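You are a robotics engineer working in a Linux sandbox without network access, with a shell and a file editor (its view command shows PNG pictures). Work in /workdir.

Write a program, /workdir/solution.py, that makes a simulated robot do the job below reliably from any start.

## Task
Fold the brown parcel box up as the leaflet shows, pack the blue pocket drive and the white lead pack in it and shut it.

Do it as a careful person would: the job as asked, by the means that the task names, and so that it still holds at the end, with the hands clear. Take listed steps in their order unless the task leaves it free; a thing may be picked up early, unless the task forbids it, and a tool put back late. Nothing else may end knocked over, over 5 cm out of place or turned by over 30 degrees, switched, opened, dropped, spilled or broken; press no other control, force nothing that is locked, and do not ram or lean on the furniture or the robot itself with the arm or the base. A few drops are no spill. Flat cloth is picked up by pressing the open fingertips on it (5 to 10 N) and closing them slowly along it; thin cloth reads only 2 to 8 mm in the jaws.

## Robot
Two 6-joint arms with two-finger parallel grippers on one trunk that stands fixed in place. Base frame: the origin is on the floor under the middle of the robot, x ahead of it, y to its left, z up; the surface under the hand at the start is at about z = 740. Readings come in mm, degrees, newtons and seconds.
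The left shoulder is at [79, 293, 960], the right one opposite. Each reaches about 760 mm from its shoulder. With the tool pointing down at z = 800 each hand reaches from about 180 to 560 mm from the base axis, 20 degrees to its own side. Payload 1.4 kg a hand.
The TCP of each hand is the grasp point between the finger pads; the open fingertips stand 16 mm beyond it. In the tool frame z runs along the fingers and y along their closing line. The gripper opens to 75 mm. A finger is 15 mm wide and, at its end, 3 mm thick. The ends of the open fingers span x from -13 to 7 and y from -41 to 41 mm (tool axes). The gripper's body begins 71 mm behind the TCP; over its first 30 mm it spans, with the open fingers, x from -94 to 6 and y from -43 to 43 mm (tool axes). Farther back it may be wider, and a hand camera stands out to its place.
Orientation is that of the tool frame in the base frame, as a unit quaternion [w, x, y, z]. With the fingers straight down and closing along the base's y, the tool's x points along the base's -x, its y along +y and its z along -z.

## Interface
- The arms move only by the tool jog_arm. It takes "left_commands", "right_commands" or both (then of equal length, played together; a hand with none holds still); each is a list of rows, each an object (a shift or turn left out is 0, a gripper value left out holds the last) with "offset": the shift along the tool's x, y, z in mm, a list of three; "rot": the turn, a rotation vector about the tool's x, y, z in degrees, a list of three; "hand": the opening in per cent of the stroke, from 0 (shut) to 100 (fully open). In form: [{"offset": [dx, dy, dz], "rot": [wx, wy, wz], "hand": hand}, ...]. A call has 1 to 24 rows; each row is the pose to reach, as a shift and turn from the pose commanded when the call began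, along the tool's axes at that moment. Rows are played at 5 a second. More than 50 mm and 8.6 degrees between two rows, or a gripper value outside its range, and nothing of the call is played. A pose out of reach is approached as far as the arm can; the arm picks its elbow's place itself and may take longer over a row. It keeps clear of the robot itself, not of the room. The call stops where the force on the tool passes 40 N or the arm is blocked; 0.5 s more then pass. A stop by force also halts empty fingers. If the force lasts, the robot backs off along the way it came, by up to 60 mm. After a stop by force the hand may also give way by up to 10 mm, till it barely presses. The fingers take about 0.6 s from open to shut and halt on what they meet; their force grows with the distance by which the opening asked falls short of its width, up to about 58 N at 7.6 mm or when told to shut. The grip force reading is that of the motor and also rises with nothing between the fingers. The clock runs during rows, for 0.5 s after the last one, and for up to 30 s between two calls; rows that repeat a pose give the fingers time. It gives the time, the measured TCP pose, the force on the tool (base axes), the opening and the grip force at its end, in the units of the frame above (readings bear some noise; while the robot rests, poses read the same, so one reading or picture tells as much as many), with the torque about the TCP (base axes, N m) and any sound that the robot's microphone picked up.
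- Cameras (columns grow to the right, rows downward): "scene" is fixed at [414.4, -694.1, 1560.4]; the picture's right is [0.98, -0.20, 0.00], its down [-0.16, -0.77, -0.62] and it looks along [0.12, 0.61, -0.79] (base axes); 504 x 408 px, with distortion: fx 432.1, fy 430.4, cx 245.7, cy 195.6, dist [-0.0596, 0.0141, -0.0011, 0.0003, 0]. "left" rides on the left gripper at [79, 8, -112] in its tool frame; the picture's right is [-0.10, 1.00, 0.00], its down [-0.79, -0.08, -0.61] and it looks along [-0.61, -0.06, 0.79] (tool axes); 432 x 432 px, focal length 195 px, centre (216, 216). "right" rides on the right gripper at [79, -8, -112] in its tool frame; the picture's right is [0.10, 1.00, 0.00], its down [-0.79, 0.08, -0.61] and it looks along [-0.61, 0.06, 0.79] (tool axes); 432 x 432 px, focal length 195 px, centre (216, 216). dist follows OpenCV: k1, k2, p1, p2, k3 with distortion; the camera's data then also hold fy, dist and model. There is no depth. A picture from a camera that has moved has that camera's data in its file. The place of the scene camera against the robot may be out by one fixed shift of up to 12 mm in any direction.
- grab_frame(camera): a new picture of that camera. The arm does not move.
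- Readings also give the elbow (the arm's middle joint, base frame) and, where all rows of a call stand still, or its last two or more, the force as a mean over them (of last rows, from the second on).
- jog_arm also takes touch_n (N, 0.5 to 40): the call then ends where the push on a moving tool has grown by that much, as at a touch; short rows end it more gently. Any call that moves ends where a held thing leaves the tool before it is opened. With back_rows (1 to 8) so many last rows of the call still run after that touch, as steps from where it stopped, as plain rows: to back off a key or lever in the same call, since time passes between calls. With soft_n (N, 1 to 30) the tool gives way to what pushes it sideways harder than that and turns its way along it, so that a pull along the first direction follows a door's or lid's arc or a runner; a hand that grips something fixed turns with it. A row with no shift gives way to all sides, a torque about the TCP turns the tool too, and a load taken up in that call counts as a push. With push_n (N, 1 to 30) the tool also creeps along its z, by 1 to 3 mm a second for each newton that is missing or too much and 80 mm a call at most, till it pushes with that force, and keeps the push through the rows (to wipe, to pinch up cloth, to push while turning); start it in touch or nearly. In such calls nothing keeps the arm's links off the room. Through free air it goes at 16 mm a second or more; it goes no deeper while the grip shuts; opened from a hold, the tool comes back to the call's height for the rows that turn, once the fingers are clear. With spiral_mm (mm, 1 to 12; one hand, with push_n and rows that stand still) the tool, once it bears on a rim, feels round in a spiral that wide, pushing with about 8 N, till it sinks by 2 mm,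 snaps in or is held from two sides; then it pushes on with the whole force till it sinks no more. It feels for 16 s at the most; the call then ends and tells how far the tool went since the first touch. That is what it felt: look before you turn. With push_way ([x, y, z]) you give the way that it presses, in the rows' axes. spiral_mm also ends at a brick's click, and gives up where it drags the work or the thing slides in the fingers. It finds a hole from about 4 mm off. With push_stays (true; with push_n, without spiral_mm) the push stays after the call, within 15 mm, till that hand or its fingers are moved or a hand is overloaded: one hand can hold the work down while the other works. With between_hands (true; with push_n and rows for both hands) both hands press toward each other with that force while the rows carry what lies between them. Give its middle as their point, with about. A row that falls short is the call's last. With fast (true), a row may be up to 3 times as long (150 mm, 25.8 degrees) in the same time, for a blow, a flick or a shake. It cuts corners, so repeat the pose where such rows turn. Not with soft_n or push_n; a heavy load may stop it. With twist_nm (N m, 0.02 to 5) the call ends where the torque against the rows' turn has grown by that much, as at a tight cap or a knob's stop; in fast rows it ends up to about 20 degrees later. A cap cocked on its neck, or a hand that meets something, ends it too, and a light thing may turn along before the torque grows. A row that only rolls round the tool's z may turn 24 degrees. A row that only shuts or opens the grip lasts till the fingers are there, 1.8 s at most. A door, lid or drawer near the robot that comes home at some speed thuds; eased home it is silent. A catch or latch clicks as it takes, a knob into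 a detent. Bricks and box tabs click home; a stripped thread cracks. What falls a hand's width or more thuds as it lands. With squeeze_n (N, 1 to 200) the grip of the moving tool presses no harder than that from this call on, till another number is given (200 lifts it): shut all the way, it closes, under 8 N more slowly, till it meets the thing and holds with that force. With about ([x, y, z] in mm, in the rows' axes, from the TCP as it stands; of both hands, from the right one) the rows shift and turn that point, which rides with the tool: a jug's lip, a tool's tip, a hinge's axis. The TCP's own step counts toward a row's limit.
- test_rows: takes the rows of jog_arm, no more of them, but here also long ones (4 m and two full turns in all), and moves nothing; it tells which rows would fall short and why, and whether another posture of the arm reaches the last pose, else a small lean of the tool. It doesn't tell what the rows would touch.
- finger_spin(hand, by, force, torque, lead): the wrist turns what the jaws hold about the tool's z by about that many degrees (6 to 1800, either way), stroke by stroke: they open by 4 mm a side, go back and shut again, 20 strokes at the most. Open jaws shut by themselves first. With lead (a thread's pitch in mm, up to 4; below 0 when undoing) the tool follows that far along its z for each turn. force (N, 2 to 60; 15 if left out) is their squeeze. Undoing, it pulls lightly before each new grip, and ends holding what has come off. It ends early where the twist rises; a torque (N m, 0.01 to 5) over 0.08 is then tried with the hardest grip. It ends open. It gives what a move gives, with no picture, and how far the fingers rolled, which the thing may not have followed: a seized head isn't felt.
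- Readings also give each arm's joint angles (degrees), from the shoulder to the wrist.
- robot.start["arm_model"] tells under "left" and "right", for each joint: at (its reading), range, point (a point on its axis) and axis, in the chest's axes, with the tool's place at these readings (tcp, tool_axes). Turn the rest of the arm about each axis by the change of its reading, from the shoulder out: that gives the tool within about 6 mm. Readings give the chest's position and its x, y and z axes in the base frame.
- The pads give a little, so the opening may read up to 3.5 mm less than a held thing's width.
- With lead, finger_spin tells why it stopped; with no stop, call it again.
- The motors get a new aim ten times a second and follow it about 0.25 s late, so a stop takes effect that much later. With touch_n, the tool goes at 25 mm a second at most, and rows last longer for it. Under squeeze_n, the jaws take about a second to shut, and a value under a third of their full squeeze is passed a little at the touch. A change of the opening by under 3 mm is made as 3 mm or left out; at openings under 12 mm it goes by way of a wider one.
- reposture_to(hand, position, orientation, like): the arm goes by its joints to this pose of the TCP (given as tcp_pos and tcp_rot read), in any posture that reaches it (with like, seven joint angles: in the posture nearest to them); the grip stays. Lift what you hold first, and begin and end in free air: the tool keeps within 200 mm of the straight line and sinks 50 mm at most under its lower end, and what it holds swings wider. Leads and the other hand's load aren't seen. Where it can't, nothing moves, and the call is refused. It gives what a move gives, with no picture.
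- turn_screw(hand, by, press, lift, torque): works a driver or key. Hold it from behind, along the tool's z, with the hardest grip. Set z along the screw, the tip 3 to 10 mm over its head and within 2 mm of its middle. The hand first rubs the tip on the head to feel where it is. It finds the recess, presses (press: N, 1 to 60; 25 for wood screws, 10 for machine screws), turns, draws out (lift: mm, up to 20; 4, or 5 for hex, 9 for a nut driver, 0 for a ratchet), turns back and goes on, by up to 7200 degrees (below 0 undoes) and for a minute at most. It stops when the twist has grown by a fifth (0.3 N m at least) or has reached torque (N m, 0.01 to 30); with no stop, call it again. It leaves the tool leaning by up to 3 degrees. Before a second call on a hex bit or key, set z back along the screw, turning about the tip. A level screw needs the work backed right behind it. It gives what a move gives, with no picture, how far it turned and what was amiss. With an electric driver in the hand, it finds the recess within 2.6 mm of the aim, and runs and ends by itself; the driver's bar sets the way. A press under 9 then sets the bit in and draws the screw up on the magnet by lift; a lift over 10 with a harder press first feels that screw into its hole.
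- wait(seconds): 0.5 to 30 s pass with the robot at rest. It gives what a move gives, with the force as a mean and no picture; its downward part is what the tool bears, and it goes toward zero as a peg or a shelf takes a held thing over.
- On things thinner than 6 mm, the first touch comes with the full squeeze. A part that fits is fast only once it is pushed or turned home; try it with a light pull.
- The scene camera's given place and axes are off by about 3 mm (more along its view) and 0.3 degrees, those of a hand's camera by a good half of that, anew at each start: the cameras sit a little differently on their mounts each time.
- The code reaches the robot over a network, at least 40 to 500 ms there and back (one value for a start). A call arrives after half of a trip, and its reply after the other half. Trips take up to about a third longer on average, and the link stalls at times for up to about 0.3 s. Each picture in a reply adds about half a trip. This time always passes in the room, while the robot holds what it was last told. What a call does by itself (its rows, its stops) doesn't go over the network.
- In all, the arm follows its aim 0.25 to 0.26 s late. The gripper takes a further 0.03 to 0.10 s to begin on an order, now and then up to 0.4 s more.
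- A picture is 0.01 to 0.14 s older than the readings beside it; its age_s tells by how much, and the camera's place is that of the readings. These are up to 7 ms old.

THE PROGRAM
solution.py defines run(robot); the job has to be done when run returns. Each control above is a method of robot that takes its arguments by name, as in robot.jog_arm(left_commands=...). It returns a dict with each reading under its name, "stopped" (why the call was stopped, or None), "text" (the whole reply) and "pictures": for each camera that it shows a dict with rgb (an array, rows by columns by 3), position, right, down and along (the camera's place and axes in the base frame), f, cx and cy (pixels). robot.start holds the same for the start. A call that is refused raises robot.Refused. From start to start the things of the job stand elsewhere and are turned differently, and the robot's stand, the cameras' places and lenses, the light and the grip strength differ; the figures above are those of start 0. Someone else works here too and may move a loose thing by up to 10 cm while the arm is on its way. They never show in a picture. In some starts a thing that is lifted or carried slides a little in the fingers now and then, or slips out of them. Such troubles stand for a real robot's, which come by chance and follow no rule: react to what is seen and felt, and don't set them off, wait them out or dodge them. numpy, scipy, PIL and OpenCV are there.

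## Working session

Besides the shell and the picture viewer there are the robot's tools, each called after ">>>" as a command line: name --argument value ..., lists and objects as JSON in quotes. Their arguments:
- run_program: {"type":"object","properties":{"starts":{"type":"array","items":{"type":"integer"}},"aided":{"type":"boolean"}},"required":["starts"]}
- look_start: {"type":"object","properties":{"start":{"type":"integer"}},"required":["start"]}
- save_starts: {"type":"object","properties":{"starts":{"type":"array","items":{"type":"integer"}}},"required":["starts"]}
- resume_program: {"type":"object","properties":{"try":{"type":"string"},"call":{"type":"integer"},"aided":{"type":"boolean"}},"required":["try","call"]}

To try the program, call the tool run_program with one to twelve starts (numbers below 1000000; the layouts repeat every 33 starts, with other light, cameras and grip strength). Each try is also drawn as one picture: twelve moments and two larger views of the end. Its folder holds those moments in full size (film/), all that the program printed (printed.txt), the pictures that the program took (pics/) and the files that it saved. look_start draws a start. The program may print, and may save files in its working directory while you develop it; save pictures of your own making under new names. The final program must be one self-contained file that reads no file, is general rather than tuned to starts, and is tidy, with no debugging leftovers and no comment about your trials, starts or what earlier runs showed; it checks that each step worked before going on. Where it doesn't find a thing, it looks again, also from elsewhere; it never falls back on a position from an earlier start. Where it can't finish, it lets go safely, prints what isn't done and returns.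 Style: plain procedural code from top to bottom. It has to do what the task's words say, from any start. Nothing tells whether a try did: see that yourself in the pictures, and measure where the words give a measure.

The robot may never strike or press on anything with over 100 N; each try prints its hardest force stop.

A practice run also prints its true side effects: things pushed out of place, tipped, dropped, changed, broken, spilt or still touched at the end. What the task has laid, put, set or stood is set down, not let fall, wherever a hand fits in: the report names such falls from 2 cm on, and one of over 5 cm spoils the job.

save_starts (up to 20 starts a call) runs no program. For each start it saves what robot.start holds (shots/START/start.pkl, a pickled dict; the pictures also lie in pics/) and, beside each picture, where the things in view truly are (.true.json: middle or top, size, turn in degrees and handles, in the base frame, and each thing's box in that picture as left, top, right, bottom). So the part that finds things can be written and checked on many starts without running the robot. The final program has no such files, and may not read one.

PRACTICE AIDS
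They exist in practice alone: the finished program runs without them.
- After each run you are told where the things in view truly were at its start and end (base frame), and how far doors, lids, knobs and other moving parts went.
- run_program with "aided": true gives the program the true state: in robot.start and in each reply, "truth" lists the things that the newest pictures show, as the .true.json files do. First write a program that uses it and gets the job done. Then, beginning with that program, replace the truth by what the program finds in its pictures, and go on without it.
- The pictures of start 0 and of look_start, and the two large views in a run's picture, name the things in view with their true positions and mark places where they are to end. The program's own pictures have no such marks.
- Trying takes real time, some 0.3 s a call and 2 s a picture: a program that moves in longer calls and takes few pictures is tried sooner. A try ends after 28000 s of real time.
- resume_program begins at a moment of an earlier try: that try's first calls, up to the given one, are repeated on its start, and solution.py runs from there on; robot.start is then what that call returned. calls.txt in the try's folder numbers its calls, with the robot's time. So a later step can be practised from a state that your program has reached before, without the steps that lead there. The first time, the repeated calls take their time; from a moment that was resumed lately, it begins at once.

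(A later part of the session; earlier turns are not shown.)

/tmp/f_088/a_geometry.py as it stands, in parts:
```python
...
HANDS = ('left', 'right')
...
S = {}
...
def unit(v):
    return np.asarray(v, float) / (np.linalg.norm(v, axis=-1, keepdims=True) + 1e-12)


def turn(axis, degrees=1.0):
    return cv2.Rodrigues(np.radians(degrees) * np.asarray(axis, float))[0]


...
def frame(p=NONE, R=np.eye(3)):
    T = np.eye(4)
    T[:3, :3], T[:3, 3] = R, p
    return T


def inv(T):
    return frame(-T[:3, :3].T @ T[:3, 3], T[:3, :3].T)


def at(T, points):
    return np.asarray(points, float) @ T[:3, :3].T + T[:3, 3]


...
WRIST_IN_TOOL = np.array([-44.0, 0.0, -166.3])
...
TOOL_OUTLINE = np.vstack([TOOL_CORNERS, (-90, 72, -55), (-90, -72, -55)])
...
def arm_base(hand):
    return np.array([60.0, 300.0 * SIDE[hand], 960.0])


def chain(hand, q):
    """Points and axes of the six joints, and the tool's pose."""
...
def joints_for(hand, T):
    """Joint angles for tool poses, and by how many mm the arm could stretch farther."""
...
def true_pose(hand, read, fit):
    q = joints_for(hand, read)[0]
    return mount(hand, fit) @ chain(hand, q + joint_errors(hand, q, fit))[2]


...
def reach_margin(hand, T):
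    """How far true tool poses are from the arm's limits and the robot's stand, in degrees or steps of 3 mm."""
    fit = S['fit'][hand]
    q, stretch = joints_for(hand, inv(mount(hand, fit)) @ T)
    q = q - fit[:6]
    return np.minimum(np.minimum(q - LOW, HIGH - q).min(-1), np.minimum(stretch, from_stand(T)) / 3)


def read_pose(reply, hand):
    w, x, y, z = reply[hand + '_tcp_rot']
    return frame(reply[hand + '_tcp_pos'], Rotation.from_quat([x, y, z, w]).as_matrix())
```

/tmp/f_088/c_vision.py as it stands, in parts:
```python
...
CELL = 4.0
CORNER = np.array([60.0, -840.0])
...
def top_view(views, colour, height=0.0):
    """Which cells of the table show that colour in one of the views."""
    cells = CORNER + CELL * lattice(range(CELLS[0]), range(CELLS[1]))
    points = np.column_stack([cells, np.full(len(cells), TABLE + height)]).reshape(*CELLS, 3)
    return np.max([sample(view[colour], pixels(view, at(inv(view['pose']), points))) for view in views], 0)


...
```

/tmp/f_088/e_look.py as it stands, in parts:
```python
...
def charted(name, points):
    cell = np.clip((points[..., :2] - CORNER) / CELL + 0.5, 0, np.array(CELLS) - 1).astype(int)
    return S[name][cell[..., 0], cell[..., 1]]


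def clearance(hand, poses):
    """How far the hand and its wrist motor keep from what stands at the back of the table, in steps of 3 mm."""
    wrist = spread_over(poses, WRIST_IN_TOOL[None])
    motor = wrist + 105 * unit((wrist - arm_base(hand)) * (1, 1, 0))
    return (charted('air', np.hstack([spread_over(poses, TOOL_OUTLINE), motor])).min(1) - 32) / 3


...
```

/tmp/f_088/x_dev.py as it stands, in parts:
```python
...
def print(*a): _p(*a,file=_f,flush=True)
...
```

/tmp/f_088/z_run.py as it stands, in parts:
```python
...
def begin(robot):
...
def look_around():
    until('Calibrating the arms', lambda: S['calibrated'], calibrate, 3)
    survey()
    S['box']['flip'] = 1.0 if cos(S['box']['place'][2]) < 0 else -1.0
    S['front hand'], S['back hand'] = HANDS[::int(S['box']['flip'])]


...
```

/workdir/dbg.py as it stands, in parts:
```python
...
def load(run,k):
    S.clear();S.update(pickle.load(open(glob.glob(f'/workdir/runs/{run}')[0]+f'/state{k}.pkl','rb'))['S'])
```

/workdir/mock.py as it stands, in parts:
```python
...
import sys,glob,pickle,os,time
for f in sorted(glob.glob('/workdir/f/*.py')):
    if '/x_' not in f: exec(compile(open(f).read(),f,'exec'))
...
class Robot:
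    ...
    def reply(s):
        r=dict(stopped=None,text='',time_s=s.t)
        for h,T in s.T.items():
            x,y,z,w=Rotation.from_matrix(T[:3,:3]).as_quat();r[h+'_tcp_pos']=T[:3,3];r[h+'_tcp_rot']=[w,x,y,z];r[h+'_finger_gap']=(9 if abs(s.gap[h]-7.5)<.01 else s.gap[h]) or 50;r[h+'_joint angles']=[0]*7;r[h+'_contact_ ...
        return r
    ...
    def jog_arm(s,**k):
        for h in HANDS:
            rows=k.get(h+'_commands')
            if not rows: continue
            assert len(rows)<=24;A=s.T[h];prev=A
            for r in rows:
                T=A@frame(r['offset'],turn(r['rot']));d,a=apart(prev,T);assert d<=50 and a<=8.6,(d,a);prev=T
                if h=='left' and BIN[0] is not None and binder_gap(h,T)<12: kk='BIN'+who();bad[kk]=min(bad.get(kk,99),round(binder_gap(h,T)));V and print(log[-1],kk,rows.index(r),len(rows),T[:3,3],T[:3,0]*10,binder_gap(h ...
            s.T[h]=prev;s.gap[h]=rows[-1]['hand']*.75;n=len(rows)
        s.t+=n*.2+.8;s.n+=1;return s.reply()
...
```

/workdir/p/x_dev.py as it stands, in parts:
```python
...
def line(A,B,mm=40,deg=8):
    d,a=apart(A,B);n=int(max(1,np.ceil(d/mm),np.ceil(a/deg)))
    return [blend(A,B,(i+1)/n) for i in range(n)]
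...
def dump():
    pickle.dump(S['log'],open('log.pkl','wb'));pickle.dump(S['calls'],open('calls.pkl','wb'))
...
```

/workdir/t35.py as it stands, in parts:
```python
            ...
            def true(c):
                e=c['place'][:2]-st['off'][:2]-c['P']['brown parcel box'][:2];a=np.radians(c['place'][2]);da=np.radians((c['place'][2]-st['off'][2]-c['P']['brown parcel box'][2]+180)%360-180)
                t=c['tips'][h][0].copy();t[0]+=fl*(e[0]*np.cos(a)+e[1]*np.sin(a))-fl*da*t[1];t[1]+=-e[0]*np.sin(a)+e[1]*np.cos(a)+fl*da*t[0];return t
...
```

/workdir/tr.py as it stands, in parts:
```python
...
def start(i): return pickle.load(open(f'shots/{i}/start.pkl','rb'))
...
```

View /workdir/v/ends.png

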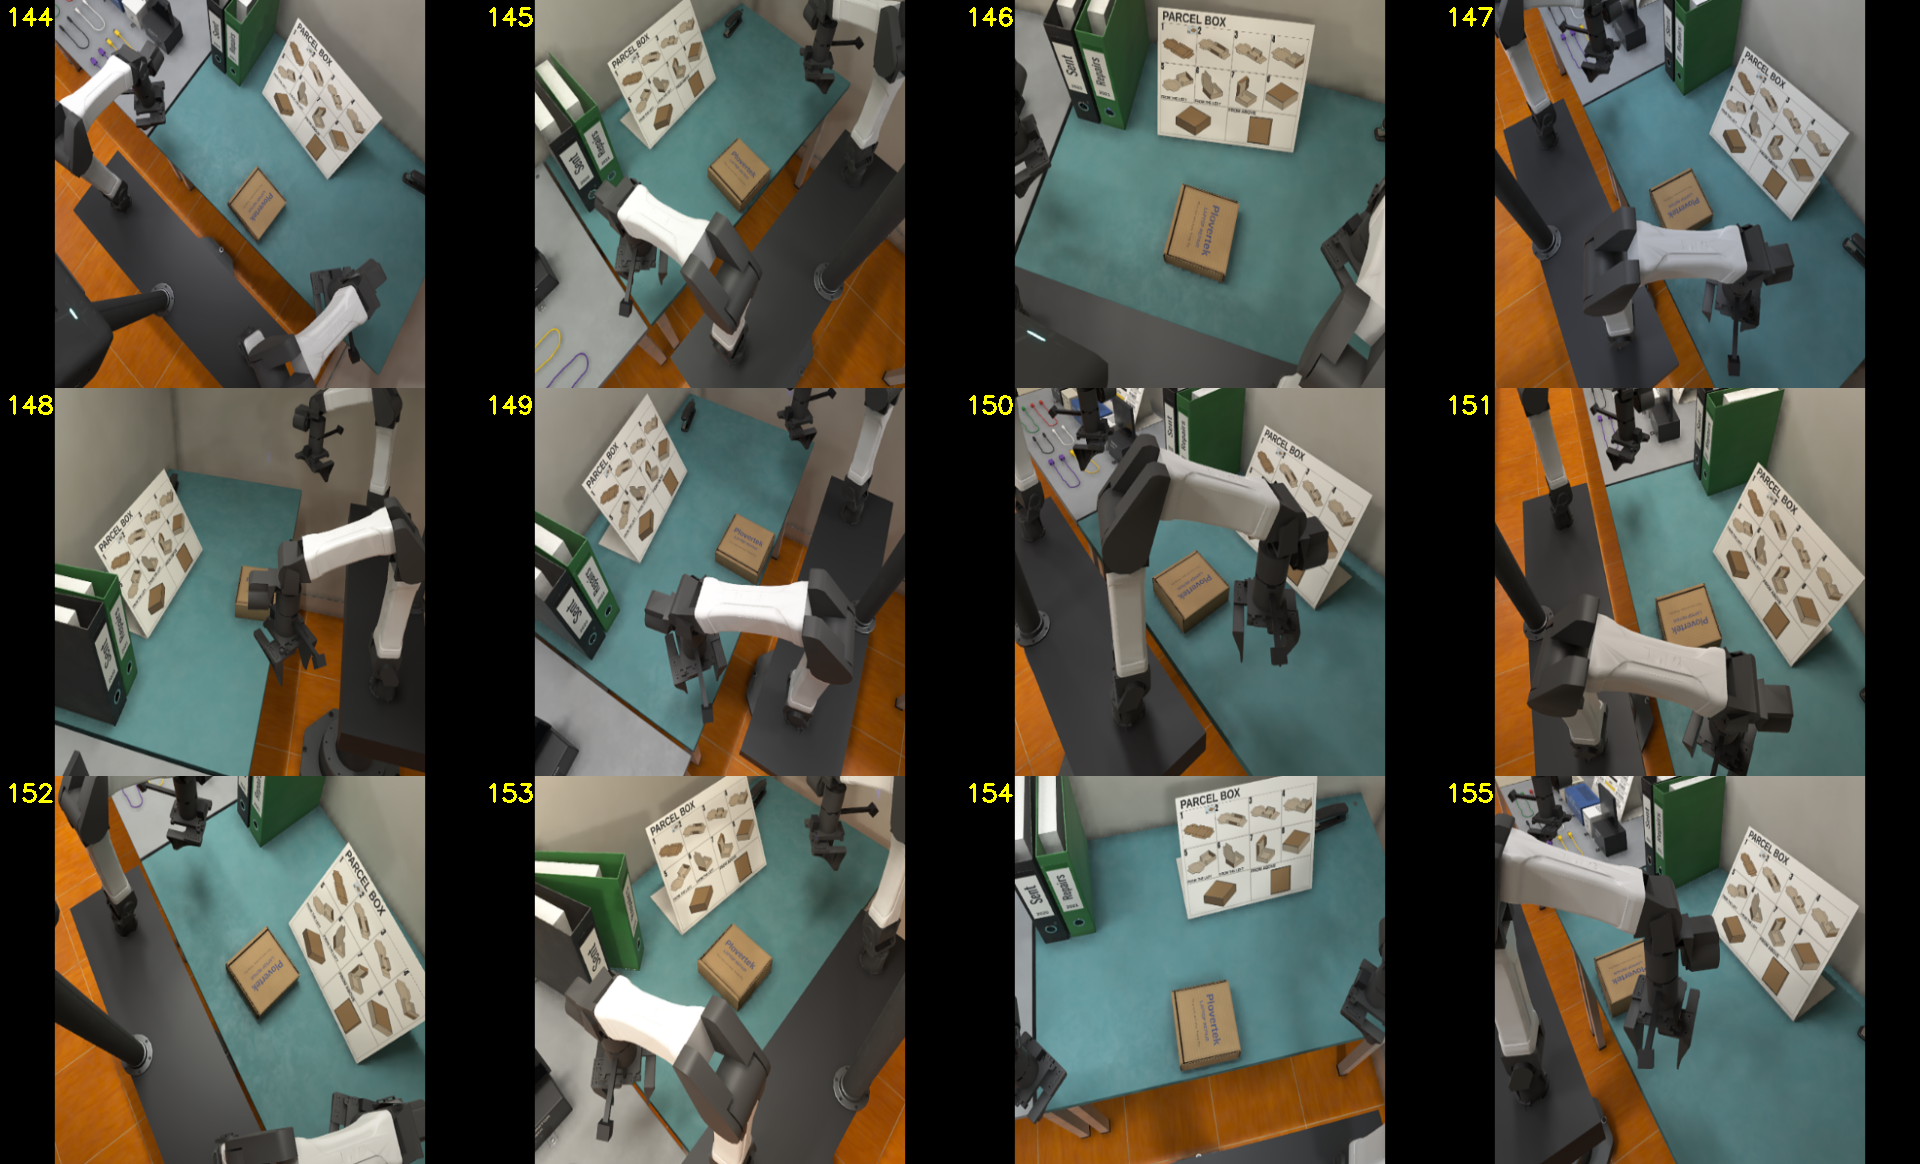

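```bash
cd /workdir; ls runs/088_start153/pics | head -100 | tr '\n' ' '; cat runs/088_start153/pics/001_scene.json; echo; cat runs/088_start153/pics/067_right.json; echo; sed -n 1,135p runs/088_start153/calls.txt | cut -c1-220 | tail -80; sed -n 1,60p f/c_vision.py; cat f/a_geometry.py
```

```text
000_left.json 000_left.png 000_right.json 000_right.png 000_scene.json 000_scene.png 001_scene.json 001_scene.png 005_right.json 005_right.png 008_right.json 008_right.png 010_right.json 010_right.png 013_right.json 013_right.png 016_right.json 016_right.png 021_right.json 021_right.png 023_right.json 023_right.png 026_right.json 026_right.png 032_left.json 032_left.png 035_left.json 035_left.png 037_left.json 037_left.png 041_left.json 041_left.png 043_left.json 043_left.png 047_left.json 047_left.png 050_left.json 050_left.png 053_left.json 053_left.png 057_scene.json 057_scene.png 059_left.json 059_left.png 061_left.json 061_left.png 065_right.json 065_right.png 067_right.json 067_right.png 072_left.json 072_left.png 088_left.json 088_left.png 099_left.json 099_left.png 103_left.json 103_left.png 114_right.json 114_right.png 122_right.json 122_right.png 124_right.json 124_right.png 132_right.json 132_right.png 135_right.json 135_right.png 143_right.json 143_right.png 145_right.json 145_right.png 154_right.json 154_right.png 163_right.json 163_right.png 165_right.json 165_right.png 174_right.json 174_right.png 182_right.json 182_right.png 184_right.json 184_right.png 192_right.json 192_right.png 194_right.json 194_right.png 202_right.json 202_right.png 204_right.json 204_right.png 213_right.json 213_right.png 222_right.json 222_right.png 231_right.json 231_right.png 239_right.json 239_right.png {"position": [-7.0, 443.2, 1683.3], "right": [-0.7352, -0.6779, 0.0], "down": [-0.5467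, 0.593, -0.5912], "along": [0.4007, -0.4346, -0.8065], "f": 479.4, "cx": 245.7, "cy": 195.6, "fy": 477.5, "dist": [-0.0596, 0.0141, -0.0011, 0.0003, 0], "model": "radial", "age_s": 0.104}
{"position": [422.3, -525.8, 1032.6], "right": [-0.995, -0.077, -0.0646], "down": [-0.0942, 0.4927, 0.8651], "along": [-0.0348, 0.8668, -0.4974], "f": 195.0, "cx": 216.0, "cy": 216.0, "age_s": 0.049}
56 147.1 s jog_arm
57 150.4 s jog_arm
58 152.2 s jog_arm
59 154.9 s jog_arm
60 156.2 s jog_arm
61 159.2 s jog_arm
62 162.5 s jog_arm
63 163.6 s reposture_to
64 167.2 s jog_arm
65 168.2 s reposture_to
66 169.5 s jog_arm
67 169.8 s grab_frame
68 171.1 s reposture_to
69 175.1 s jog_arm
70 177.1 s jog_arm
71 180.8 s jog_arm
72 182.2 s jog_arm
73 183.7 s jog_arm
74 184.8 s reposture_to
75 190.3 s jog_arm
76 190.7 s grab_frame
77 196.7 s jog_arm
78 197.9 s jog_arm
79 198.2 s grab_frame
80 200.7 s jog_arm
81 203.7 s jog_arm
82 208.6 s jog_arm
83 210.4 s jog_arm
84 213.1 s jog_arm
85 214.3 s jog_arm
86 216.8 s jog_arm
87 220.2 s jog_arm
88 220.5 s grab_frame
89 223.1 s jog_arm
90 225.8 s jog_arm
91 229.9 s jog_arm
92 232.9 s jog_arm
93 234.1 s jog_arm
94 237.6 s jog_arm
95 238.0 s grab_frame
96 241.0 s jog_arm
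97 241.3 s grab_frame
98 243.8 s jog_arm
99 246.5 s jog_arm
100 250.7 s jog_arm
101 253.7 s jog_arm
102 255.0 s jog_arm
103 258.0 s jog_arm
104 258.4 s grab_frame
105 261.4 s jog_arm
106 261.8 s grab_frame
107 264.2 s jog_arm
108 266.8 s jog_arm
109 271.7 s jog_arm
110 274.9 s jog_arm
111 276.2 s jog_arm
112 277.8 s jog_arm
113 278.1 s grab_frame
114 280.1 s jog_arm
115 280.5 s grab_frame
116 283.1 s jog_arm
117 285.9 s jog_arm
118 290.6 s jog_arm
119 296.3 s jog_arm
120 298.4 s jog_arm
121 299.7 s jog_arm
122 301.7 s jog_arm
123 302.0 s grab_frame
124 304.6 s jog_arm
125 307.5 s jog_arm
126 312.7 s jog_arm
127 318.4 s jog_arm
128 320.4 s jog_arm
129 321.6 s jog_arm
130 323.7 s jog_arm
131 324.0 s grab_frame
132 325.7 s jog_arm
133 326.0 s grab_frame
134 333.7 s jog_arm
135 335.6 s jog_arm
# ---------------------------------------------------------------- seeing

def new_view(picture):
    """A picture with its camera's pose and a mask for each colour, told apart from the table's own hue."""
    rgb = picture['rgb'].astype(np.float32)
    light = np.log(cv2.GaussianBlur(rgb, (0, 0), 0.7) + 4)
    red, blue, bright = light[..., 0] - light[..., 1], light[..., 2] - light[..., 1], light[..., 1]
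    teal = np.where((np.abs(blue) < 0.33) & (bright > 4), red, 9)
    top = teal < min(np.percentile(teal, 1.5) + 0.16, 0)
    usual = [np.median(part[top]) for part in (red, blue, bright)] if top.mean() > 0.015 else (-0.36, 0.0, 4.8)
    red, blue, bright = red - usual[0], blue - usual[1], bright - usual[2]
    white = (np.abs(red - 0.33) < 0.17) & (np.abs(blue) < 0.18) & (bright > 0.15)
    green = (blue < -0.17) & (red < 0.3) & (bright > -0.3)
    drive = ((blue > 0.22) & (red < 0.35) & (bright > -1.5)).astype(np.uint8)
    for patch in cv2.findContours(drive, cv2.RETR_EXTERNAL, cv2.CHAIN_APPROX_SIMPLE)[0]:
        cv2.fillConvexPoly(drive, cv2.convexHull(patch), 1)
    shade = np.clip(-bright, 0.2, 1.2)
    brown = (red > 0.42) & (blue < -0.14) & (red - blue > 0.64) & (bright > -1.35)
    orange = (red > 0.6 + 0.16 * shade) | (blue < -0.4 - 0.35 * shade)
    masks = dict(table=(np.abs(red) < 0.16) & (np.abs(blue) < 0.16) & (bright > -1.1),
                 card=brown & ~orange, floor=brown & (red > 0.8),
                 blue=drive, white=(white | green) & (drive == 0))
    u, _, vt = np.linalg.svd(np.column_stack([picture['right'], picture['down'], picture['along']]))
    lens = {key: picture[key] for key in ('f', 'fy', 'cx', 'cy', 'dist') if key in picture}
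    return dict(lens, rgb=rgb, bright=bright, pose=frame(picture['position'], u @ vt),
                **{name: mask.astype(np.float32) for name, mask in masks.items()})


def pixels(view, points):
    """Pixel places of points given in the camera's frame."""
    depth = np.maximum(points[..., 2], 1.0)
    x, y = points[..., 0] / depth, points[..., 1] / depth
    if 'dist' in view:
        k1, k2, p1, p2, k3 = view['dist']
        r = np.minimum(x * x + y * y, 1.5)
        g = 1 + k1 * r + k2 * r**2 + k3 * r**3
        x, y = x * g + 2 * p1 * x * y + p2 * (r + 2 * x * x), y * g + p1 * (r + 2 * y * y) + 2 * p2 * x * y
    return np.stack([view['f'] * x + view['cx'], view.get('fy', view['f']) * y + view['cy']], -1)


def sample(image, uv):
    """The image's values at rows of pixel places; 0 outside it."""
    if uv.size == 0:
        return np.zeros(uv.shape[:-1] + image.shape[2:], np.float32)
    uv = np.clip(uv, -9, 9999).astype(np.float32)
    return cv2.remap(image, uv[..., 0], uv[..., 1], cv2.INTER_LINEAR, borderMode=cv2.BORDER_CONSTANT)


CELL = 4.0
CORNER = np.array([60.0, -840.0])
CELLS = (220, 360)


def top_view(views, colour, height=0.0):
    """Which cells of the table show that colour in one of the views."""
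    cells = CORNER + CELL * lattice(range(CELLS[0]), range(CELLS[1]))
    points = np.column_stack([cells, np.full(len(cells), TABLE + height)]).reshape(*CELLS, 3)
    return np.max([sample(view[colour], pixels(view, at(inv(view['pose']), points))) for view in views], 0)


"""Folds a parcel box from its flat blank, packs the drive and the lead pack in it and shuts it."""
import re
from contextlib import suppress

import cv2
import numpy as np
from scipy.optimize import least_squares
from scipy.spatial.transform import Rotation

X, Y, Z = np.eye(3)
NONE = np.zeros(3)
HANDS = ('left', 'right')
SIDE = {'left': 1.0, 'right': -1.0}
TABLE = 740.0
TIP = 16.0
OPEN = 75.0

# What is known during a run: the robot, its last reply, the commanded poses, the fitted arms, the things.
S = {}


class Failed(Exception):
    """A step that did not work."""


# ---------------------------------------------------------------- geometry

def sin(degrees):
    return np.sin(np.radians(degrees))


def cos(degrees):
    return np.cos(np.radians(degrees))


def bearing(y, x):
    return np.degrees(np.arctan2(y, x))


def wrapped(degrees):
    return (degrees + 180) % 360 - 180


def dot(a, b):
    return (a * b).sum(-1)


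def unit(v):
    return np.asarray(v, float) / (np.linalg.norm(v, axis=-1, keepdims=True) + 1e-12)


def turn(axis, degrees=1.0):
    return cv2.Rodrigues(np.radians(degrees) * np.asarray(axis, float))[0]


def turn_vector(R):
    return np.degrees(Rotation.from_matrix(R).as_rotvec())


def frame(p=NONE, R=np.eye(3)):
    T = np.eye(4)
    T[:3, :3], T[:3, 3] = R, p
    return T


def inv(T):
    return frame(-T[:3, :3].T @ T[:3, 3], T[:3, :3].T)


def at(T, points):
    return np.asarray(points, float) @ T[:3, :3].T + T[:3, 3]


def spread_over(frames, points):
    return points @ frames[:, :3, :3].transpose(0, 2, 1) + frames[:, None, :3, 3]


def blend(A, B, t):
    R = A[:3, :3] @ turn(turn_vector(A[:3, :3].T @ B[:3, :3]), t)
    return frame(A[:3, 3] + t * (B[:3, 3] - A[:3, 3]), R)


def apart(A, B):
    return np.linalg.norm(A[:3, 3] - B[:3, 3]), np.linalg.norm(turn_vector(A[:3, :3].T @ B[:3, :3]))


def on_table(places, flip=1.0):
    """Frames on the table for places (x, y, heading); a flip of -1 mirrors the frame's x."""
    x, y, heading = np.moveaxis(np.asarray(places, float), -1, 0)
    T = np.tile(np.eye(4), x.shape + (1, 1))
    T[..., 0, 0], T[..., 1, 0] = flip * cos(heading), flip * sin(heading)
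    T[..., 0, 1], T[..., 1, 1] = -sin(heading), cos(heading)
    T[..., 0, 3], T[..., 1, 3], T[..., 2, 3] = x, y, TABLE
    return T


def lattice(*ranges):
    return np.stack(np.meshgrid(*ranges, indexing='ij'), -1).reshape(-1, len(ranges)).astype(float)


def around(reach, step):
    return np.arange(-int(reach / step), int(reach / step) + 1) * float(step)


def tool_axes(camera_side, lean=0.0):
    """Axes of a tool that points down, its camera to that side and its top leaning the same way."""
    x = unit(camera_side)
    return turn(np.cross(Z, x), lean) @ np.column_stack([x, np.cross(-Z, x), -Z])


def touch(point, R, gap=0.0, push=NONE, way=X, across=-3.0, jaws=None):
    """A waypoint: of jaws open by gap, the fingertip that lies that way is at the point and pushes so there."""
    point = np.asarray(point, float)
    pose = frame(point - R @ (across, np.sign(R[:, 1] @ way) * gap / 2, TIP), R)
    return dict(pose=pose, jaws=gap if jaws is None else jaws, push=np.asarray(push, float), point=point)


def moved(T, waypoint):
    """The waypoint carried along by T; a mirroring T swaps the fingers."""
    pose = T @ waypoint['pose'] @ np.diag([1, np.sign(np.linalg.det(T)), 1, 1])
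    return dict(waypoint, pose=pose, push=T[:3, :3] @ waypoint['push'], point=at(T, waypoint['point']))


def beside(waypoint, shift, jaws=None):
    """The waypoint shifted, with no push."""
    return dict(moved(frame(shift), waypoint), push=NONE, jaws=waypoint['jaws'] if jaws is None else jaws)


# ---------------------------------------------------------------- the arms

UPPER, FORE, WRIST, FORE_BEND = 264.0, 252.2, 74.0, 103.77
WRIST_IN_TOOL = np.array([-44.0, 0.0, -166.3])
LOW = np.array([-140.0, -88.0, 16.0, -88.0, -88.0, -118.0])
HIGH = np.array([140.0, 118.0, 175.0, 88.0, 88.0, 118.0])
LONGEST, STAND = 514.0, 162.0
TOOL_CORNERS = np.array([(105, 0, -112), (-94, 45, -85), (-94, -45, -85), (0, 70, -60), (0, -70, -60)])
TOOL_OUTLINE = np.vstack([TOOL_CORNERS, (-90, 72, -55), (-90, -72, -55)])

# What is fitted for each arm: joint offsets, shift and tilt of its mount, turn and shift of its camera.
ARM_MEAN = np.array([0, 0.5, 0, 0, 0, 0] + [0, 0, -2] + [0, -1.0] + [0, 0, 0] + [0, 0, 0], float)
ARM_SPREAD = np.array([1.5, 1, 1, 3, 3, 3] + [10, 6, 4] + [0.3, 0.4] + [0.2] * 3 + [1.5] * 3, float)

# Degrees for each N m: what a joint bends unread, and what its motor yields; then its play in degrees.
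SAG = np.array([0.03, 0.03, 0.06, 0.2, 0.38, 0.12])
GIVE = np.array([0.22, 0.19, 0.28, 4.4, 4.8, 4.6])
PLAY = np.array([0.0, 0.0, 0.0, 0.1, 0.12, 0.2])


def arm_base(hand):
    return np.array([60.0, 300.0 * SIDE[hand], 960.0])


def chain(hand, q):
    """Points and axes of the six joints, and the tool's pose."""
    out, across, _ = turn(Z, q[0]).T
    rise = np.array([90 - q[1], FORE_BEND - q[1] - q[2], 90 - q[1] - q[2] - q[3]])
    links = np.outer(cos(rise), out) + np.outer(sin(rise), Z)
    shoulder = arm_base(hand) + 20 * out
    elbow = shoulder + UPPER * links[0]
    knuckle = elbow + FORE * links[1]
    wrist = knuckle + WRIST * links[2]
    hinge = sin(rise[2]) * out - cos(rise[2]) * Z
    R = np.column_stack([hinge, across, links[2]]) @ turn(X, q[4]) @ turn(Z, q[5])
    points = np.array([arm_base(hand), shoulder, elbow, knuckle, wrist, wrist])
    return points, np.array([Z, across, across, across, hinge, R[:, 2]]), frame(wrist - R @ WRIST_IN_TOOL, R)


def joints_for(hand, T):
    """Joint angles for tool poses, and by how many mm the arm could stretch farther."""
    R = T[..., :3, :3]
    wrist = R @ WRIST_IN_TOOL + T[..., :3, 3] - arm_base(hand)
    out = unit(wrist * (1, 1, 0))
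    across = np.cross(Z, out)
    lean = np.clip(dot(R[..., 2], across), -0.9999, 0.9999)
    link = unit(R[..., 2] - lean[..., None] * across)
    hinge = np.cross(across, link)
    knuckle = wrist - WRIST * link
    r, h = dot(knuckle, out) - 20, knuckle[..., 2]
    d = np.clip(np.hypot(r, h), 20, UPPER + FORE - 0.01)
    q1 = 90 - bearing(h, r) - np.degrees(np.arccos((UPPER**2 + d**2 - FORE**2) / (2 * UPPER * d)))
    q2 = np.degrees(np.arccos((d**2 - UPPER**2 - FORE**2) / (2 * UPPER * FORE))) + FORE_BEND - 90
    pitch = wrapped(bearing(link[..., 2], dot(link, out)) + 90) - 90
    q = np.stack([bearing(out[..., 1], out[..., 0]), q1, q2, 90 - q1 - q2 - pitch, -np.degrees(np.arcsin(lean)),
                  bearing(-dot(R[..., 1], hinge), dot(R[..., 0], hinge))], -1)
    return q, LONGEST - np.hypot(r, h)


def joint_errors(hand, q, fit):
    """True minus read joint angles: offsets, and sag and play under the arm's weight."""
    points, axes, T = chain(hand, q)
    centres = np.array([points[0], (points[1] + points[2]) / 2, (points[2] + points[3]) / 2,
                        (points[3] + points[4]) / 2, at(T, (-44, 0, -150)), at(T, (-35, 0, -85))])
    weights = np.triu(np.tile([0.0, 14.7, 9.8, 4.9, 3.9, 6.9], (6, 1)))
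    lever = (weights @ centres - weights.sum(1)[:, None] * points) / 1000
    torque = lever[:, 0] * axes[:, 1] - lever[:, 1] * axes[:, 0]
    return fit[:6] + SAG * torque + PLAY * np.tanh(torque / 0.05)


def mount(hand, fit):
    return frame(arm_base(hand) + fit[6:9], turn((*fit[9:11], 0))) @ frame(-arm_base(hand))


def true_pose(hand, read, fit):
    q = joints_for(hand, read)[0]
    return mount(hand, fit) @ chain(hand, q + joint_errors(hand, q, fit))[2]


def from_stand(T):
    """How far a hand in these poses keeps from the robot's own stand."""
    return (T[..., 0, :3] @ TOOL_OUTLINE.T).min(-1) + T[..., 0, 3] - STAND


def command_for(hand, waypoint):
    """The pose to command so that the soft arm truly stands at the waypoint and pushes as it says."""
    fit = S['fit'][hand]
    back = inv(mount(hand, fit))
    q = joints_for(hand, back @ waypoint['pose'])[0]
    points, axes, _ = chain(hand, q)
    torque = dot(np.cross(at(back, waypoint['point']) - points, waypoint['push']), axes) / 1000
    T = chain(hand, np.clip(q - joint_errors(hand, q, fit) + GIVE * torque, LOW, HIGH))[2]
    if waypoint['push'][2] < -21:
        # A hard push turns the commanded hand far toward the stand, where the robot would not let it go.
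        T[:3, 3] += max(14 - from_stand(T), 0) * (X - T[0, 2] * T[:3, 2])
    return T


def reach_margin(hand, T):
    """How far true tool poses are from the arm's limits and the robot's stand, in degrees or steps of 3 mm."""
    fit = S['fit'][hand]
    q, stretch = joints_for(hand, inv(mount(hand, fit)) @ T)
    q = q - fit[:6]
    return np.minimum(np.minimum(q - LOW, HIGH - q).min(-1), np.minimum(stretch, from_stand(T)) / 3)


def read_pose(reply, hand):
    w, x, y, z = reply[hand + '_tcp_rot']
    return frame(reply[hand + '_tcp_pos'], Rotation.from_quat([x, y, z, w]).as_matrix())
```

```bash
cd /workdir; cat > replay.py <<'E'
# replay.py RUN : feeds a run's pictures through calibration and survey; saves the state to /tmp/rp_<start>.pkl
import sys,glob,pickle,os,json
for f in sorted(glob.glob('/workdir/f/*.py')):
    if '/x_' not in f: exec(compile(open(f).read(),f,'exec'))
np.set_printoptions(suppress=True,linewidth=200,precision=1)
run_=sys.argv[1];k=int(run_.split('start')[1])
def pic(f):
    d=json.load(open(f[:-3]+'json'));d['rgb']=cv2.imread(f)[...,::-1].copy();return d
files=sorted(glob.glob(f'runs/{run_}/pics/*.png'))
class Robot:
    class Refused(Exception): pass
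    def __init__(s):
        s.start=pickle.load(open(f'shots/{k}/start.pkl','rb'));s.T={h:read_pose(s.start,h) for h in HANDS};s.files=[f for f in files if '/000_' not in f]
    def reply(s):
        r=dict(stopped=None,text='')
        for h,T in s.T.items():
            x,y,z,w=Rotation.from_matrix(T[:3,:3]).as_quat();r[h+'_tcp_pos']=T[:3,3];r[h+'_tcp_rot']=[w,x,y,z];r[h+'_joint angles']=[0]*7
        return r
    def reposture_to(s,**k): return s.reply()
    def jog_arm(s,**k):
        for h in HANDS:
            rows=k.get(h+'_commands')
            if rows: s.T[h]=s.T[h]@frame(rows[-1]['offset'],turn(rows[-1]['rot']))
        return s.reply()
    def grab_frame(s,camera):
        f=s.files.pop(0);assert camera in f,(camera,f)
        p=pic(f)
        if camera!='scene': print(f[-14:],np.array(p['position']),(s.T[camera]@S['camera'][camera])[:3,3])
        return dict(pictures={camera:p})
begin(Robot())
_ct=chart_table
def chart_table(views):
    S['tv']=np.array([top_view([v],'table') for v in views]).astype(np.float16);_ct(views)
look_around()
rest=S['robot'].files
pickle.dump(dict(S={a:b for a,b in S.items() if a!='robot'},rest=rest),open(f'/tmp/rp_{k}.pkl','wb'))
print(S['box']['place'],[i['place'] for i in S['items']],S['fit'])
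E
python3 replay.py 088_start153; cat shots/153/pics/*scene*.true.json | head -c 3000
```

```text
/005_right.png [ 291.2 -305.7  926.3] [ 291.7 -306.5  925.6]
/008_right.png [ 346.9 -250.7  874.6] [ 348.7 -251.2  872.7]
/010_right.png [ 232.2 -517.1  908.8] [ 232.1 -517.6  908.8]
/013_right.png [ 295.6 -578.1  902.9] [ 294.7 -578.2  902.4]
/016_right.png [210.7 -35.2 960.1] [209.6 -34.7 960.7]
/021_right.png [ 263.6 -390.6  964.2] [ 264.9 -390.3  964.7]
/023_right.png [ 418.2 -545.7  966.8] [ 420.2 -546.1  965.1]
/026_right.png [191.6 -83.3 914.8] [192.4 -82.4 914.2]
s/032_left.png [275.5 -42.6 934.8] [273.5 -44.9 933.7]
s/035_left.png [ 299.7 -200.6  967.2] [ 299.9 -200.6  967.6]
s/037_left.png [ 217.7 -165.4  894.8] [ 217.8 -165.3  896.4]
s/041_left.png [257.3  16.6 962.1] [257.2  17.4 962.2]
s/043_left.png [210.  -65.3 905.4] [210.  -64.5 904.4]
s/047_left.png [371.4   3.2 905.9] [370.1   1.7 906. ]
s/050_left.png [ 375.8  -70.3 1001.3] [ 374.1  -70.8 1000.6]
s/053_left.png [473.2 -27.2 905.4] [470.6 -28.6 906. ]
s/059_left.png [ 429.2  455.5 1029.6] [ 428.2  454.4 1029.9]
s/061_left.png [ 450.2  254.2 1028.8] [ 448.7  252.9 1028.9]
/065_right.png [ 424.2 -250.6 1031.5] [ 423.7 -252.3 1029.7]
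/067_right.png [ 422.3 -525.8 1032.6] [ 422.5 -526.6 1030.9]
[ 361.1 -197.1  191.2] [array([432., 116.,  40.]), array([572.,  40.,  75.])] {'left': array([ 0.1,  0.3,  0.1,  0.7,  0.6,  0.5,  2.1, -0.7, -3. , -0. , -1.2, -0.1,  0. , -0. ,  1.3, -1.5, -2.1]), 'right': array([ 0.3,  0.2,  0.3,  1.6,  1.1, -0.5,  9.3, -0.1, -3.3, -0.2, -0.9, -0.3,  0.1,  0. ,  2.1,  1.8, -1.5])}
{"time_s": 0.0, "things": [{"name": "brown parcel box", "centre": [362.0, -195.0, 741.0], "size": [168.0, 163.0, 3.0], "yaw": -169.0, "tilt": 0, "foot_top_z": [740.0, 743.0], "box": [265, 149, 355, 221]}, {"name": "blue pocket drive", "centre": [573.0, 36.0, 748.0], "size": [98.0, 54.0, 17.0], "yaw": -12.0, "tilt": 0, "foot_top_z": [740.0, 757.0], "box": [165, 172, 203, 209]}, {"name": "brown parcel box inside", "top": [363.0, -197.0, 743.0], "size": [141.0, 126.0], "yaw": -169.0}, {"name": "white lead pack", "centre": [435.0, 114.0, 750.0], "size": [100.0, 50.0, 20.0], "yaw": 129.0, "tilt": 0, "foot_top_z": [740.0, 760.0], "box": [186, 222, 214, 266]}, {"name": "brown parcel box right side", "centre": [256.0, -216.0, 741.0], "moves": "turns", "axis": [-0.19, 0.98, 0.0], "pivot": [280.0, -211.0, 741.0], "now": 0.0, "shut_open": [90.0, 0.0], "box": [328, 176, 372, 230]}, {"name": "brown parcel box right back ear", "centre": [276.0, -320.0, 741.0], "handles": [[284.0, -340.0, 741.0]], "moves": "turns", "axis": [-0.98, -0.19, 0.0], "pivot": [270.0, -293.0, 741.0], "now": 0.0, "shut_open": [90.0, 0.0], "box": [356, 161, 377, 183]}, {"name": "brown parcel box back wall", "centre": [383.0, -300.0, 741.0], "moves": "turns", "axis": [-0.98, -0.19, 0.0], "pivot": [378.0, -275.0, 741.0], "now": -0.0, "shut_open": [90.0, 0.0], "box": [296, 137, 363, 174]}, {"name": "brown parcel box right front ear", "centre":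 [235.0, -111.0, 741.0], "handles": [[235.0, -88.0, 741.0]], "moves": "turns", "axis": [0.98, 0.19, 0.0], "pivot": [240.0, -140.0, 741.0], "now": -0.0, "shut_open": [90.0, 0.0], "box": [317, 220, 346, 246]}, {"name": "brown parcel box front wall", "centre": [342.0, -91.0, 741.0], "moves": "turns", "axis": [0.98, 0.19, 0.0], "pivot": [346.0, -115.0, 741.0], "now": -0.0, "shut_open": [90.0, 0.0], "box": [253, 191, 327, 237]}, {"name": "brown parcel box left side", "centre": [469.0, -174.0, 741.0], "moves": "turns", "axis": [0.19, -0.98, 0.0], "pivot": [445.0, -179.0, 741.0], "now": 0.0, "shut_open": [90.0, 0.0], "box": [248, 142, 296, 190]}, {"name": "brown parcel box right lid wing", "centre": [306.0, -421.0, 741.0], "handles": [[295.0, -435.0, 741.0]], "moves": "turns", "axis": [-0.19, 0.98, 0.0], "pivot": [324.0, -414.0, 741.0], "now": 0.0, "shut_open": [90.0, 0.0], "box": [363, 127, 394, 161]}, {"name": "brown parcel box lid", "centre": [402.0, -399.0, 741.0], "moves": "turns", "axis": [-0.98, -0.19, 0.0], "pivot": [387.0, -323.0, 741.0], "now": 0.0, "shut_open": [90.0, 0.0], "box": [306, 106, 383, 161]}, {"name": "brown parcel box left back ear", "centre": [489.0, -278.0, 741.0], "handles": [[483.0, -300.0, 741.0]], "moves": "turns", "axis": [-0.98, -0.19, 0.0], "pivot": [484.0, -251.0, 741.0], "now": 0.0, "shut_open": [90.0, 0.0], "box": [280, 131, 304, 149]}, {"name": "brown parcel box wall top", "centre": [336.0, -64.0, 741.0], "moves": "turns", "axis": [0.98, 0.19, 0.0], "pivot": [337.0, -67.0, 741.0], "now": -0.0, "shut_open": [90.0, 0.0], "box
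```

```bash
cd /workdir; cat > rp2.py <<'E'
import sys,glob,pickle,os,json
for f in sorted(glob.glob('/workdir/f/*.py')):
    if '/x_' not in f: exec(compile(open(f).read(),f,'exec'))
np.set_printoptions(suppress=True,linewidth=200,precision=1)
k=int(sys.argv[1]);S.update(pickle.load(open(f'/tmp/rp_{k}.pkl','rb'))['S'])
tv=S['tv'].max(0).astype(np.float32)
im=np.dstack([(S['air']>0)*255,(tv>0.7)*255,(S['footing']>0)*255]).astype(np.uint8)
im=cv2.resize(im,None,fx=3,fy=3,interpolation=cv2.INTER_NEAREST)
def P(x,y): return (int((y-CORNER[1])/CELL*3),int((x-CORNER[0])/CELL*3))
for x in range(100,900,100): cv2.line(im,P(x,-840),P(x,600),(128,128,128));cv2.putText(im,str(x),P(x,-830),0,.5,(0,0,255))
for y in range(-800,600,100): cv2.line(im,P(60,y),P(940,y),(128,128,128));cv2.putText(im,str(y),P(90,y),0,.5,(0,0,255))
cv2.imwrite('v/air.png',im)
for f in glob.glob(f'shots/{k}/pics/*.true.json'):
    for t in json.load(open(f))['things']:
        if 'parcel' not in t['name']: print(t)
E
python3 rp2.py 153; python3 - <<'E'
import cv2,numpy as np,json
fs=['059_left','061_left','065_right','072_left','088_left','099_left','103_left','057_scene']
ims=[cv2.resize(cv2.imread(f'/workdir/runs/088_start153/pics/{f}.png'),(432,432)) for f in fs]
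for f in fs: print(f,json.load(open(f'/workdir/runs/088_start153/pics/{f}.json'))['position'])
cv2.imwrite('/workdir/v/a.png',np.vstack([np.hstack(ims[:4]),np.hstack(ims[4:])]))
E
```

```text
{'name': 'blue pocket drive', 'centre': [573.0, 36.0, 748.0], 'size': [98.0, 54.0, 17.0], 'yaw': -12.0, 'tilt': 0, 'foot_top_z': [740.0, 757.0], 'box': [165, 172, 203, 209]}
{'name': 'white lead pack', 'centre': [435.0, 114.0, 750.0], 'size': [100.0, 50.0, 20.0], 'yaw': 129.0, 'tilt': 0, 'foot_top_z': [740.0, 760.0], 'box': [186, 222, 214, 266]}
{'name': 'blue pocket drive', 'centre': [573.0, 36.0, 748.0], 'size': [98.0, 54.0, 17.0], 'yaw': -12.0, 'tilt': 0, 'foot_top_z': [740.0, 757.0], 'box': [310, 232, 336, 252]}
{'name': 'white lead pack', 'centre': [435.0, 114.0, 750.0], 'size': [100.0, 50.0, 20.0], 'yaw': 129.0, 'tilt': 0, 'foot_top_z': [740.0, 760.0], 'box': [347, 187, 406, 228]}
{'name': 'blue pocket drive', 'centre': [573.0, 36.0, 748.0], 'size': [98.0, 54.0, 17.0], 'yaw': -12.0, 'tilt': 0, 'foot_top_z': [740.0, 757.0], 'box': [20, 226, 64, 261]}
{'name': 'white lead pack', 'centre': [435.0, 114.0, 750.0], 'size': [100.0, 50.0, 20.0], 'yaw': 129.0, 'tilt': 0, 'foot_top_z': [740.0, 760.0], 'box': [8, 162, 61, 216]}
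059_left [429.2, 455.5, 1029.6]
061_left [450.2, 254.2, 1028.8]
065_right [424.2, -250.6, 1031.5]
072_left [359.0, 215.1, 921.3]
088_left [540.9, 183.5, 920.5]
099_left [485.0, 242.6, 938.7]
103_left [357.1, 120.3, 920.1]
057_scene [-7.0, 443.2, 1683.3]
```

View /workdir/v/air.png

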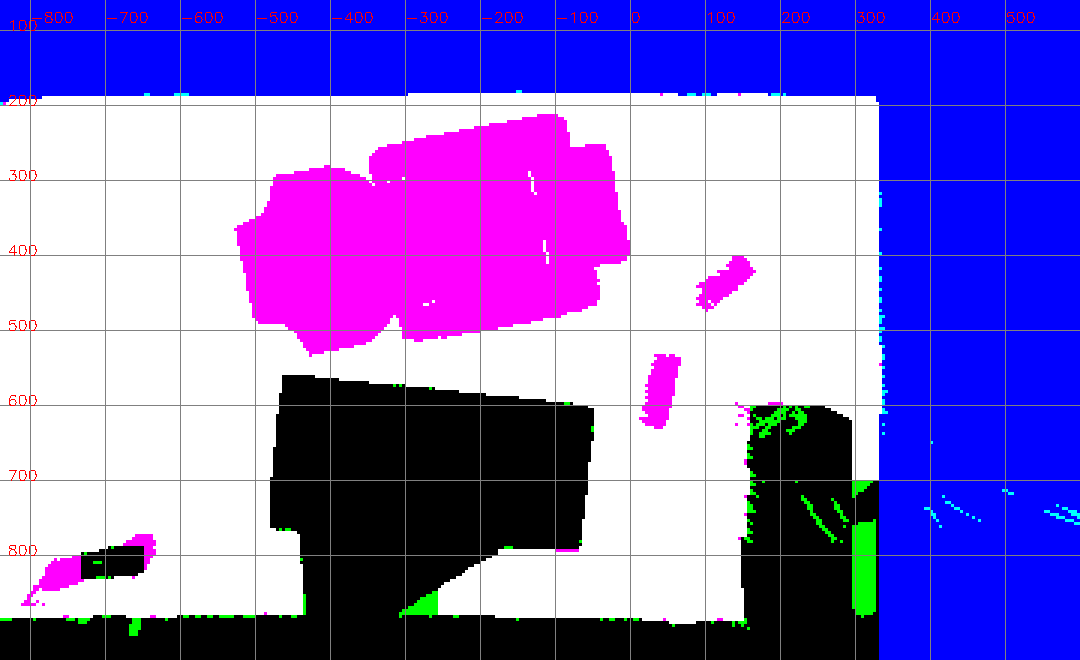

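View /workdir/v/a.png

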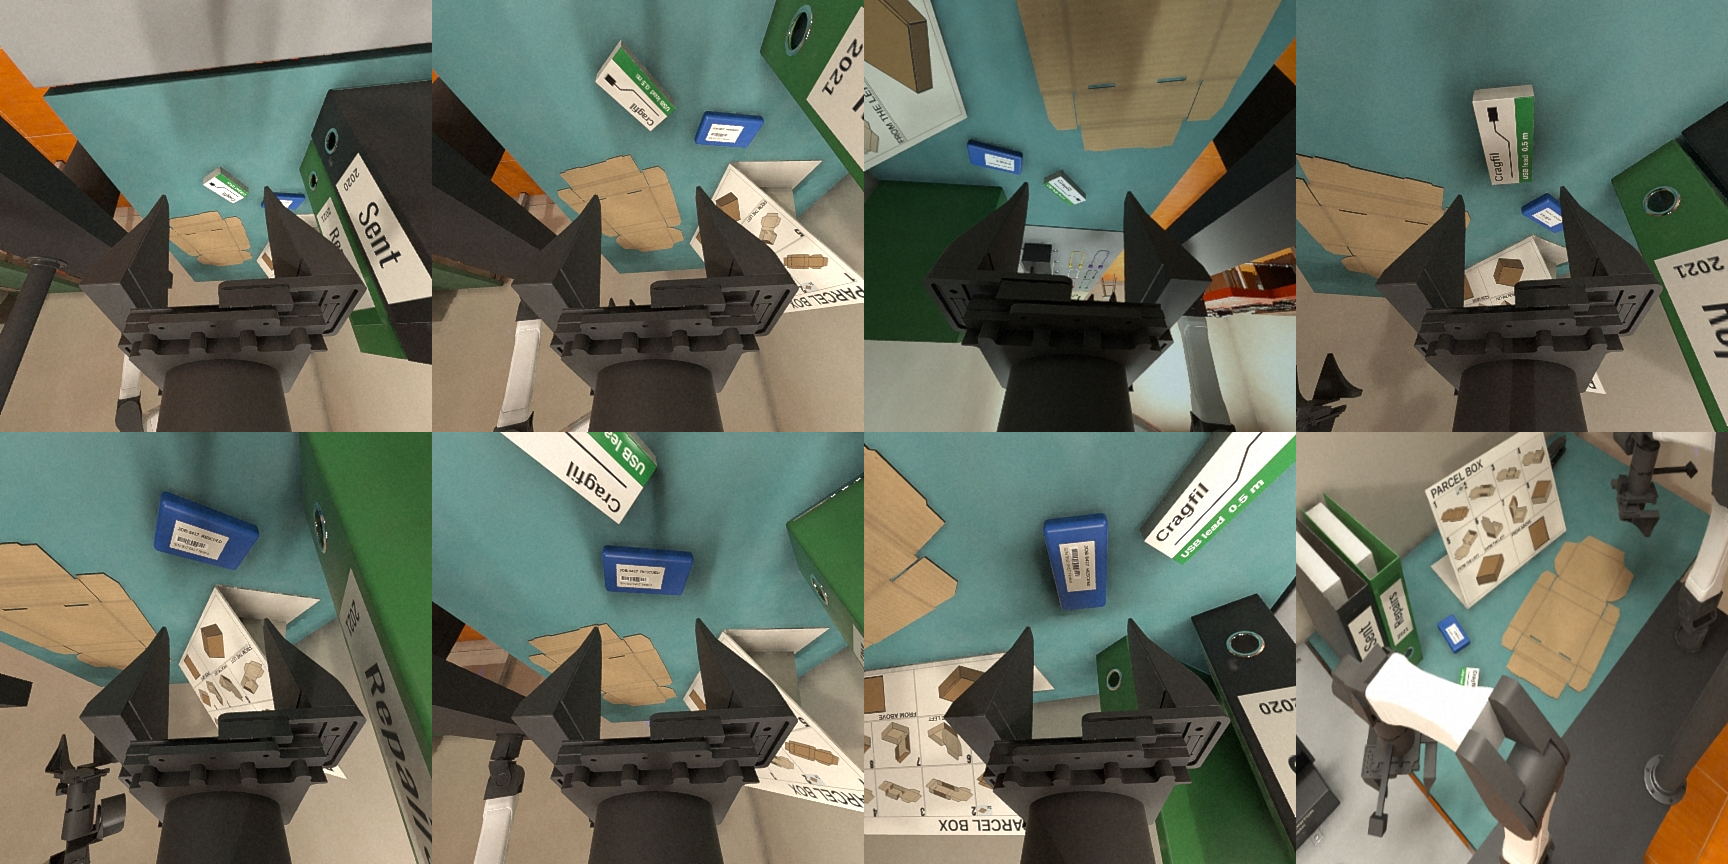

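```bash
cd /workdir; cat > rp3.py <<'E'
import sys,glob,pickle,os,json
for f in sorted(glob.glob('/workdir/f/*.py')):
    if '/x_' not in f: exec(compile(open(f).read(),f,'exec'))
np.set_printoptions(suppress=True,linewidth=200,precision=0)
S.update(pickle.load(open(f'/tmp/rp_153.pkl','rb'))['S'])
for f in ['059_left','061_left','072_left','088_left','099_left','103_left']:
    d=json.load(open(f'runs/088_start153/pics/{f}.json'))
    V=frame(d['position'],np.column_stack([d['right'],d['down'],d['along']]))
    read=V@inv(S['camera']['left']);T=true_pose('left',read,S['fit']['left'])
    q=joints_for('left',read)[0];pts=chain('left',q)[0]
    w=at(T,WRIST_IN_TOOL);m=w+105*unit((w-arm_base('left'))*(1,1,0))
    print(f,'tcp',T[:3,3],'q',q,'elbow',pts[2],'knuckle',pts[3],'wrist',w,'motor',m,'clear',clearance('left',T[None]),reach_margin('left',T))
    print('   ',charted('air',np.vstack([at(T,TOOL_OUTLINE),m])))
E
python3 rp3.py; grep -n "binder" runs/088_start153/printed.txt; python3 - <<'E'
import pickle,glob
for r in sorted(glob.glob('/workdir/runs/*start21')+glob.glob('/workdir/runs/*start54')+glob.glob('/workdir/runs/*start120')):
    try:
        c=pickle.load(open(r+'/calls.pkl','rb'))
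        for x in c:
            if 'ring binder' in x['P']: print(r,x['P']['ring binder']);break
    except Exception as e: print(r,e)
E
cat shots/21/pics/*.true.json | python3 -c "
import sys,re
t=sys.stdin.read()
for m in re.finditer(r'\{\"name\": \"[^\"]*(binder|leaflet)[^}]*\}',t): print(m.group(0))"
```

```text
059_left tcp [421. 340. 953.] q [ 10.  22.  83.  78.  21. 100.] elbow [ 179.  320. 1204.] knuckle [ 427.  362. 1198.] wrist [ 422.  361. 1124.] motor [ 525.  379. 1124.] clear [27.] 9.632781019986055
    [272. 138. 230. 145. 269. 112. 256. 129.]
061_left tcp [441. 140. 954.] q [-20.  28.  75.  69.  21.  69.] elbow [ 194.  251. 1194.] knuckle [ 431.  166. 1199.] wrist [ 441.  162. 1124.] motor [ 540.  126. 1124.] clear [12.] 19.044203448353827
    [165. 138. 219.  88. 228. 121. 249.  67.]
072_left tcp [424. 126. 842.] q [-25.  27. 103.  31.   8.  24.] elbow [ 187.  242. 1195.] knuckle [ 393.  147. 1085.] wrist [ 414.  138. 1014.] motor [ 510.   94. 1014.] clear [19.] 48.99875887946354
    [264. 114. 202. 136. 257.  88. 205. 112.]
088_left tcp [570.  62. 868.] q [-21.  58.  45.  53.  25.  47.] elbow [ 288.  213. 1099.] knuckle [ 524.  122. 1101.] wrist [ 552.  112. 1032.] motor [ 650.   75. 1032.] clear [5.] 5.7440963255675115
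    [ 72.  96.  98.  48. 139.  90. 102.  80.]
099_left tcp [477. 129. 864.] q [-20.  39.  78.  55.  21.  68.] elbow [ 236.  237. 1165.] knuckle [ 467.  154. 1108.] wrist [ 477.  150. 1034.] motor [ 576.  115. 1034.] clear [6.] 25.570024223120374
    [126. 118. 187.  54. 194. 108. 214.  50.]
103_left tcp [464.  93. 842.] q [-28.  37.  88.  36.  -6. -16.] elbow [ 217.  218. 1172.] knuckle [ 426.  107. 1084.] wrist [ 448.   96. 1013.] motor [ 541.   47. 1013.] clear [9.] 34.1608193603113
    [280.  76. 126. 144. 190.  58. 110. 118.]
/workdir/runs/075_start54 [731. 175. -90. 159.   0.]
/workdir/runs/076_start54 [728. 260. -90. 159.   0.]
/workdir/runs/077_start54 [728. 260. -90. 159.   0.]
/workdir/runs/079_start54 [728. 260. -90. 159.   0.]
```

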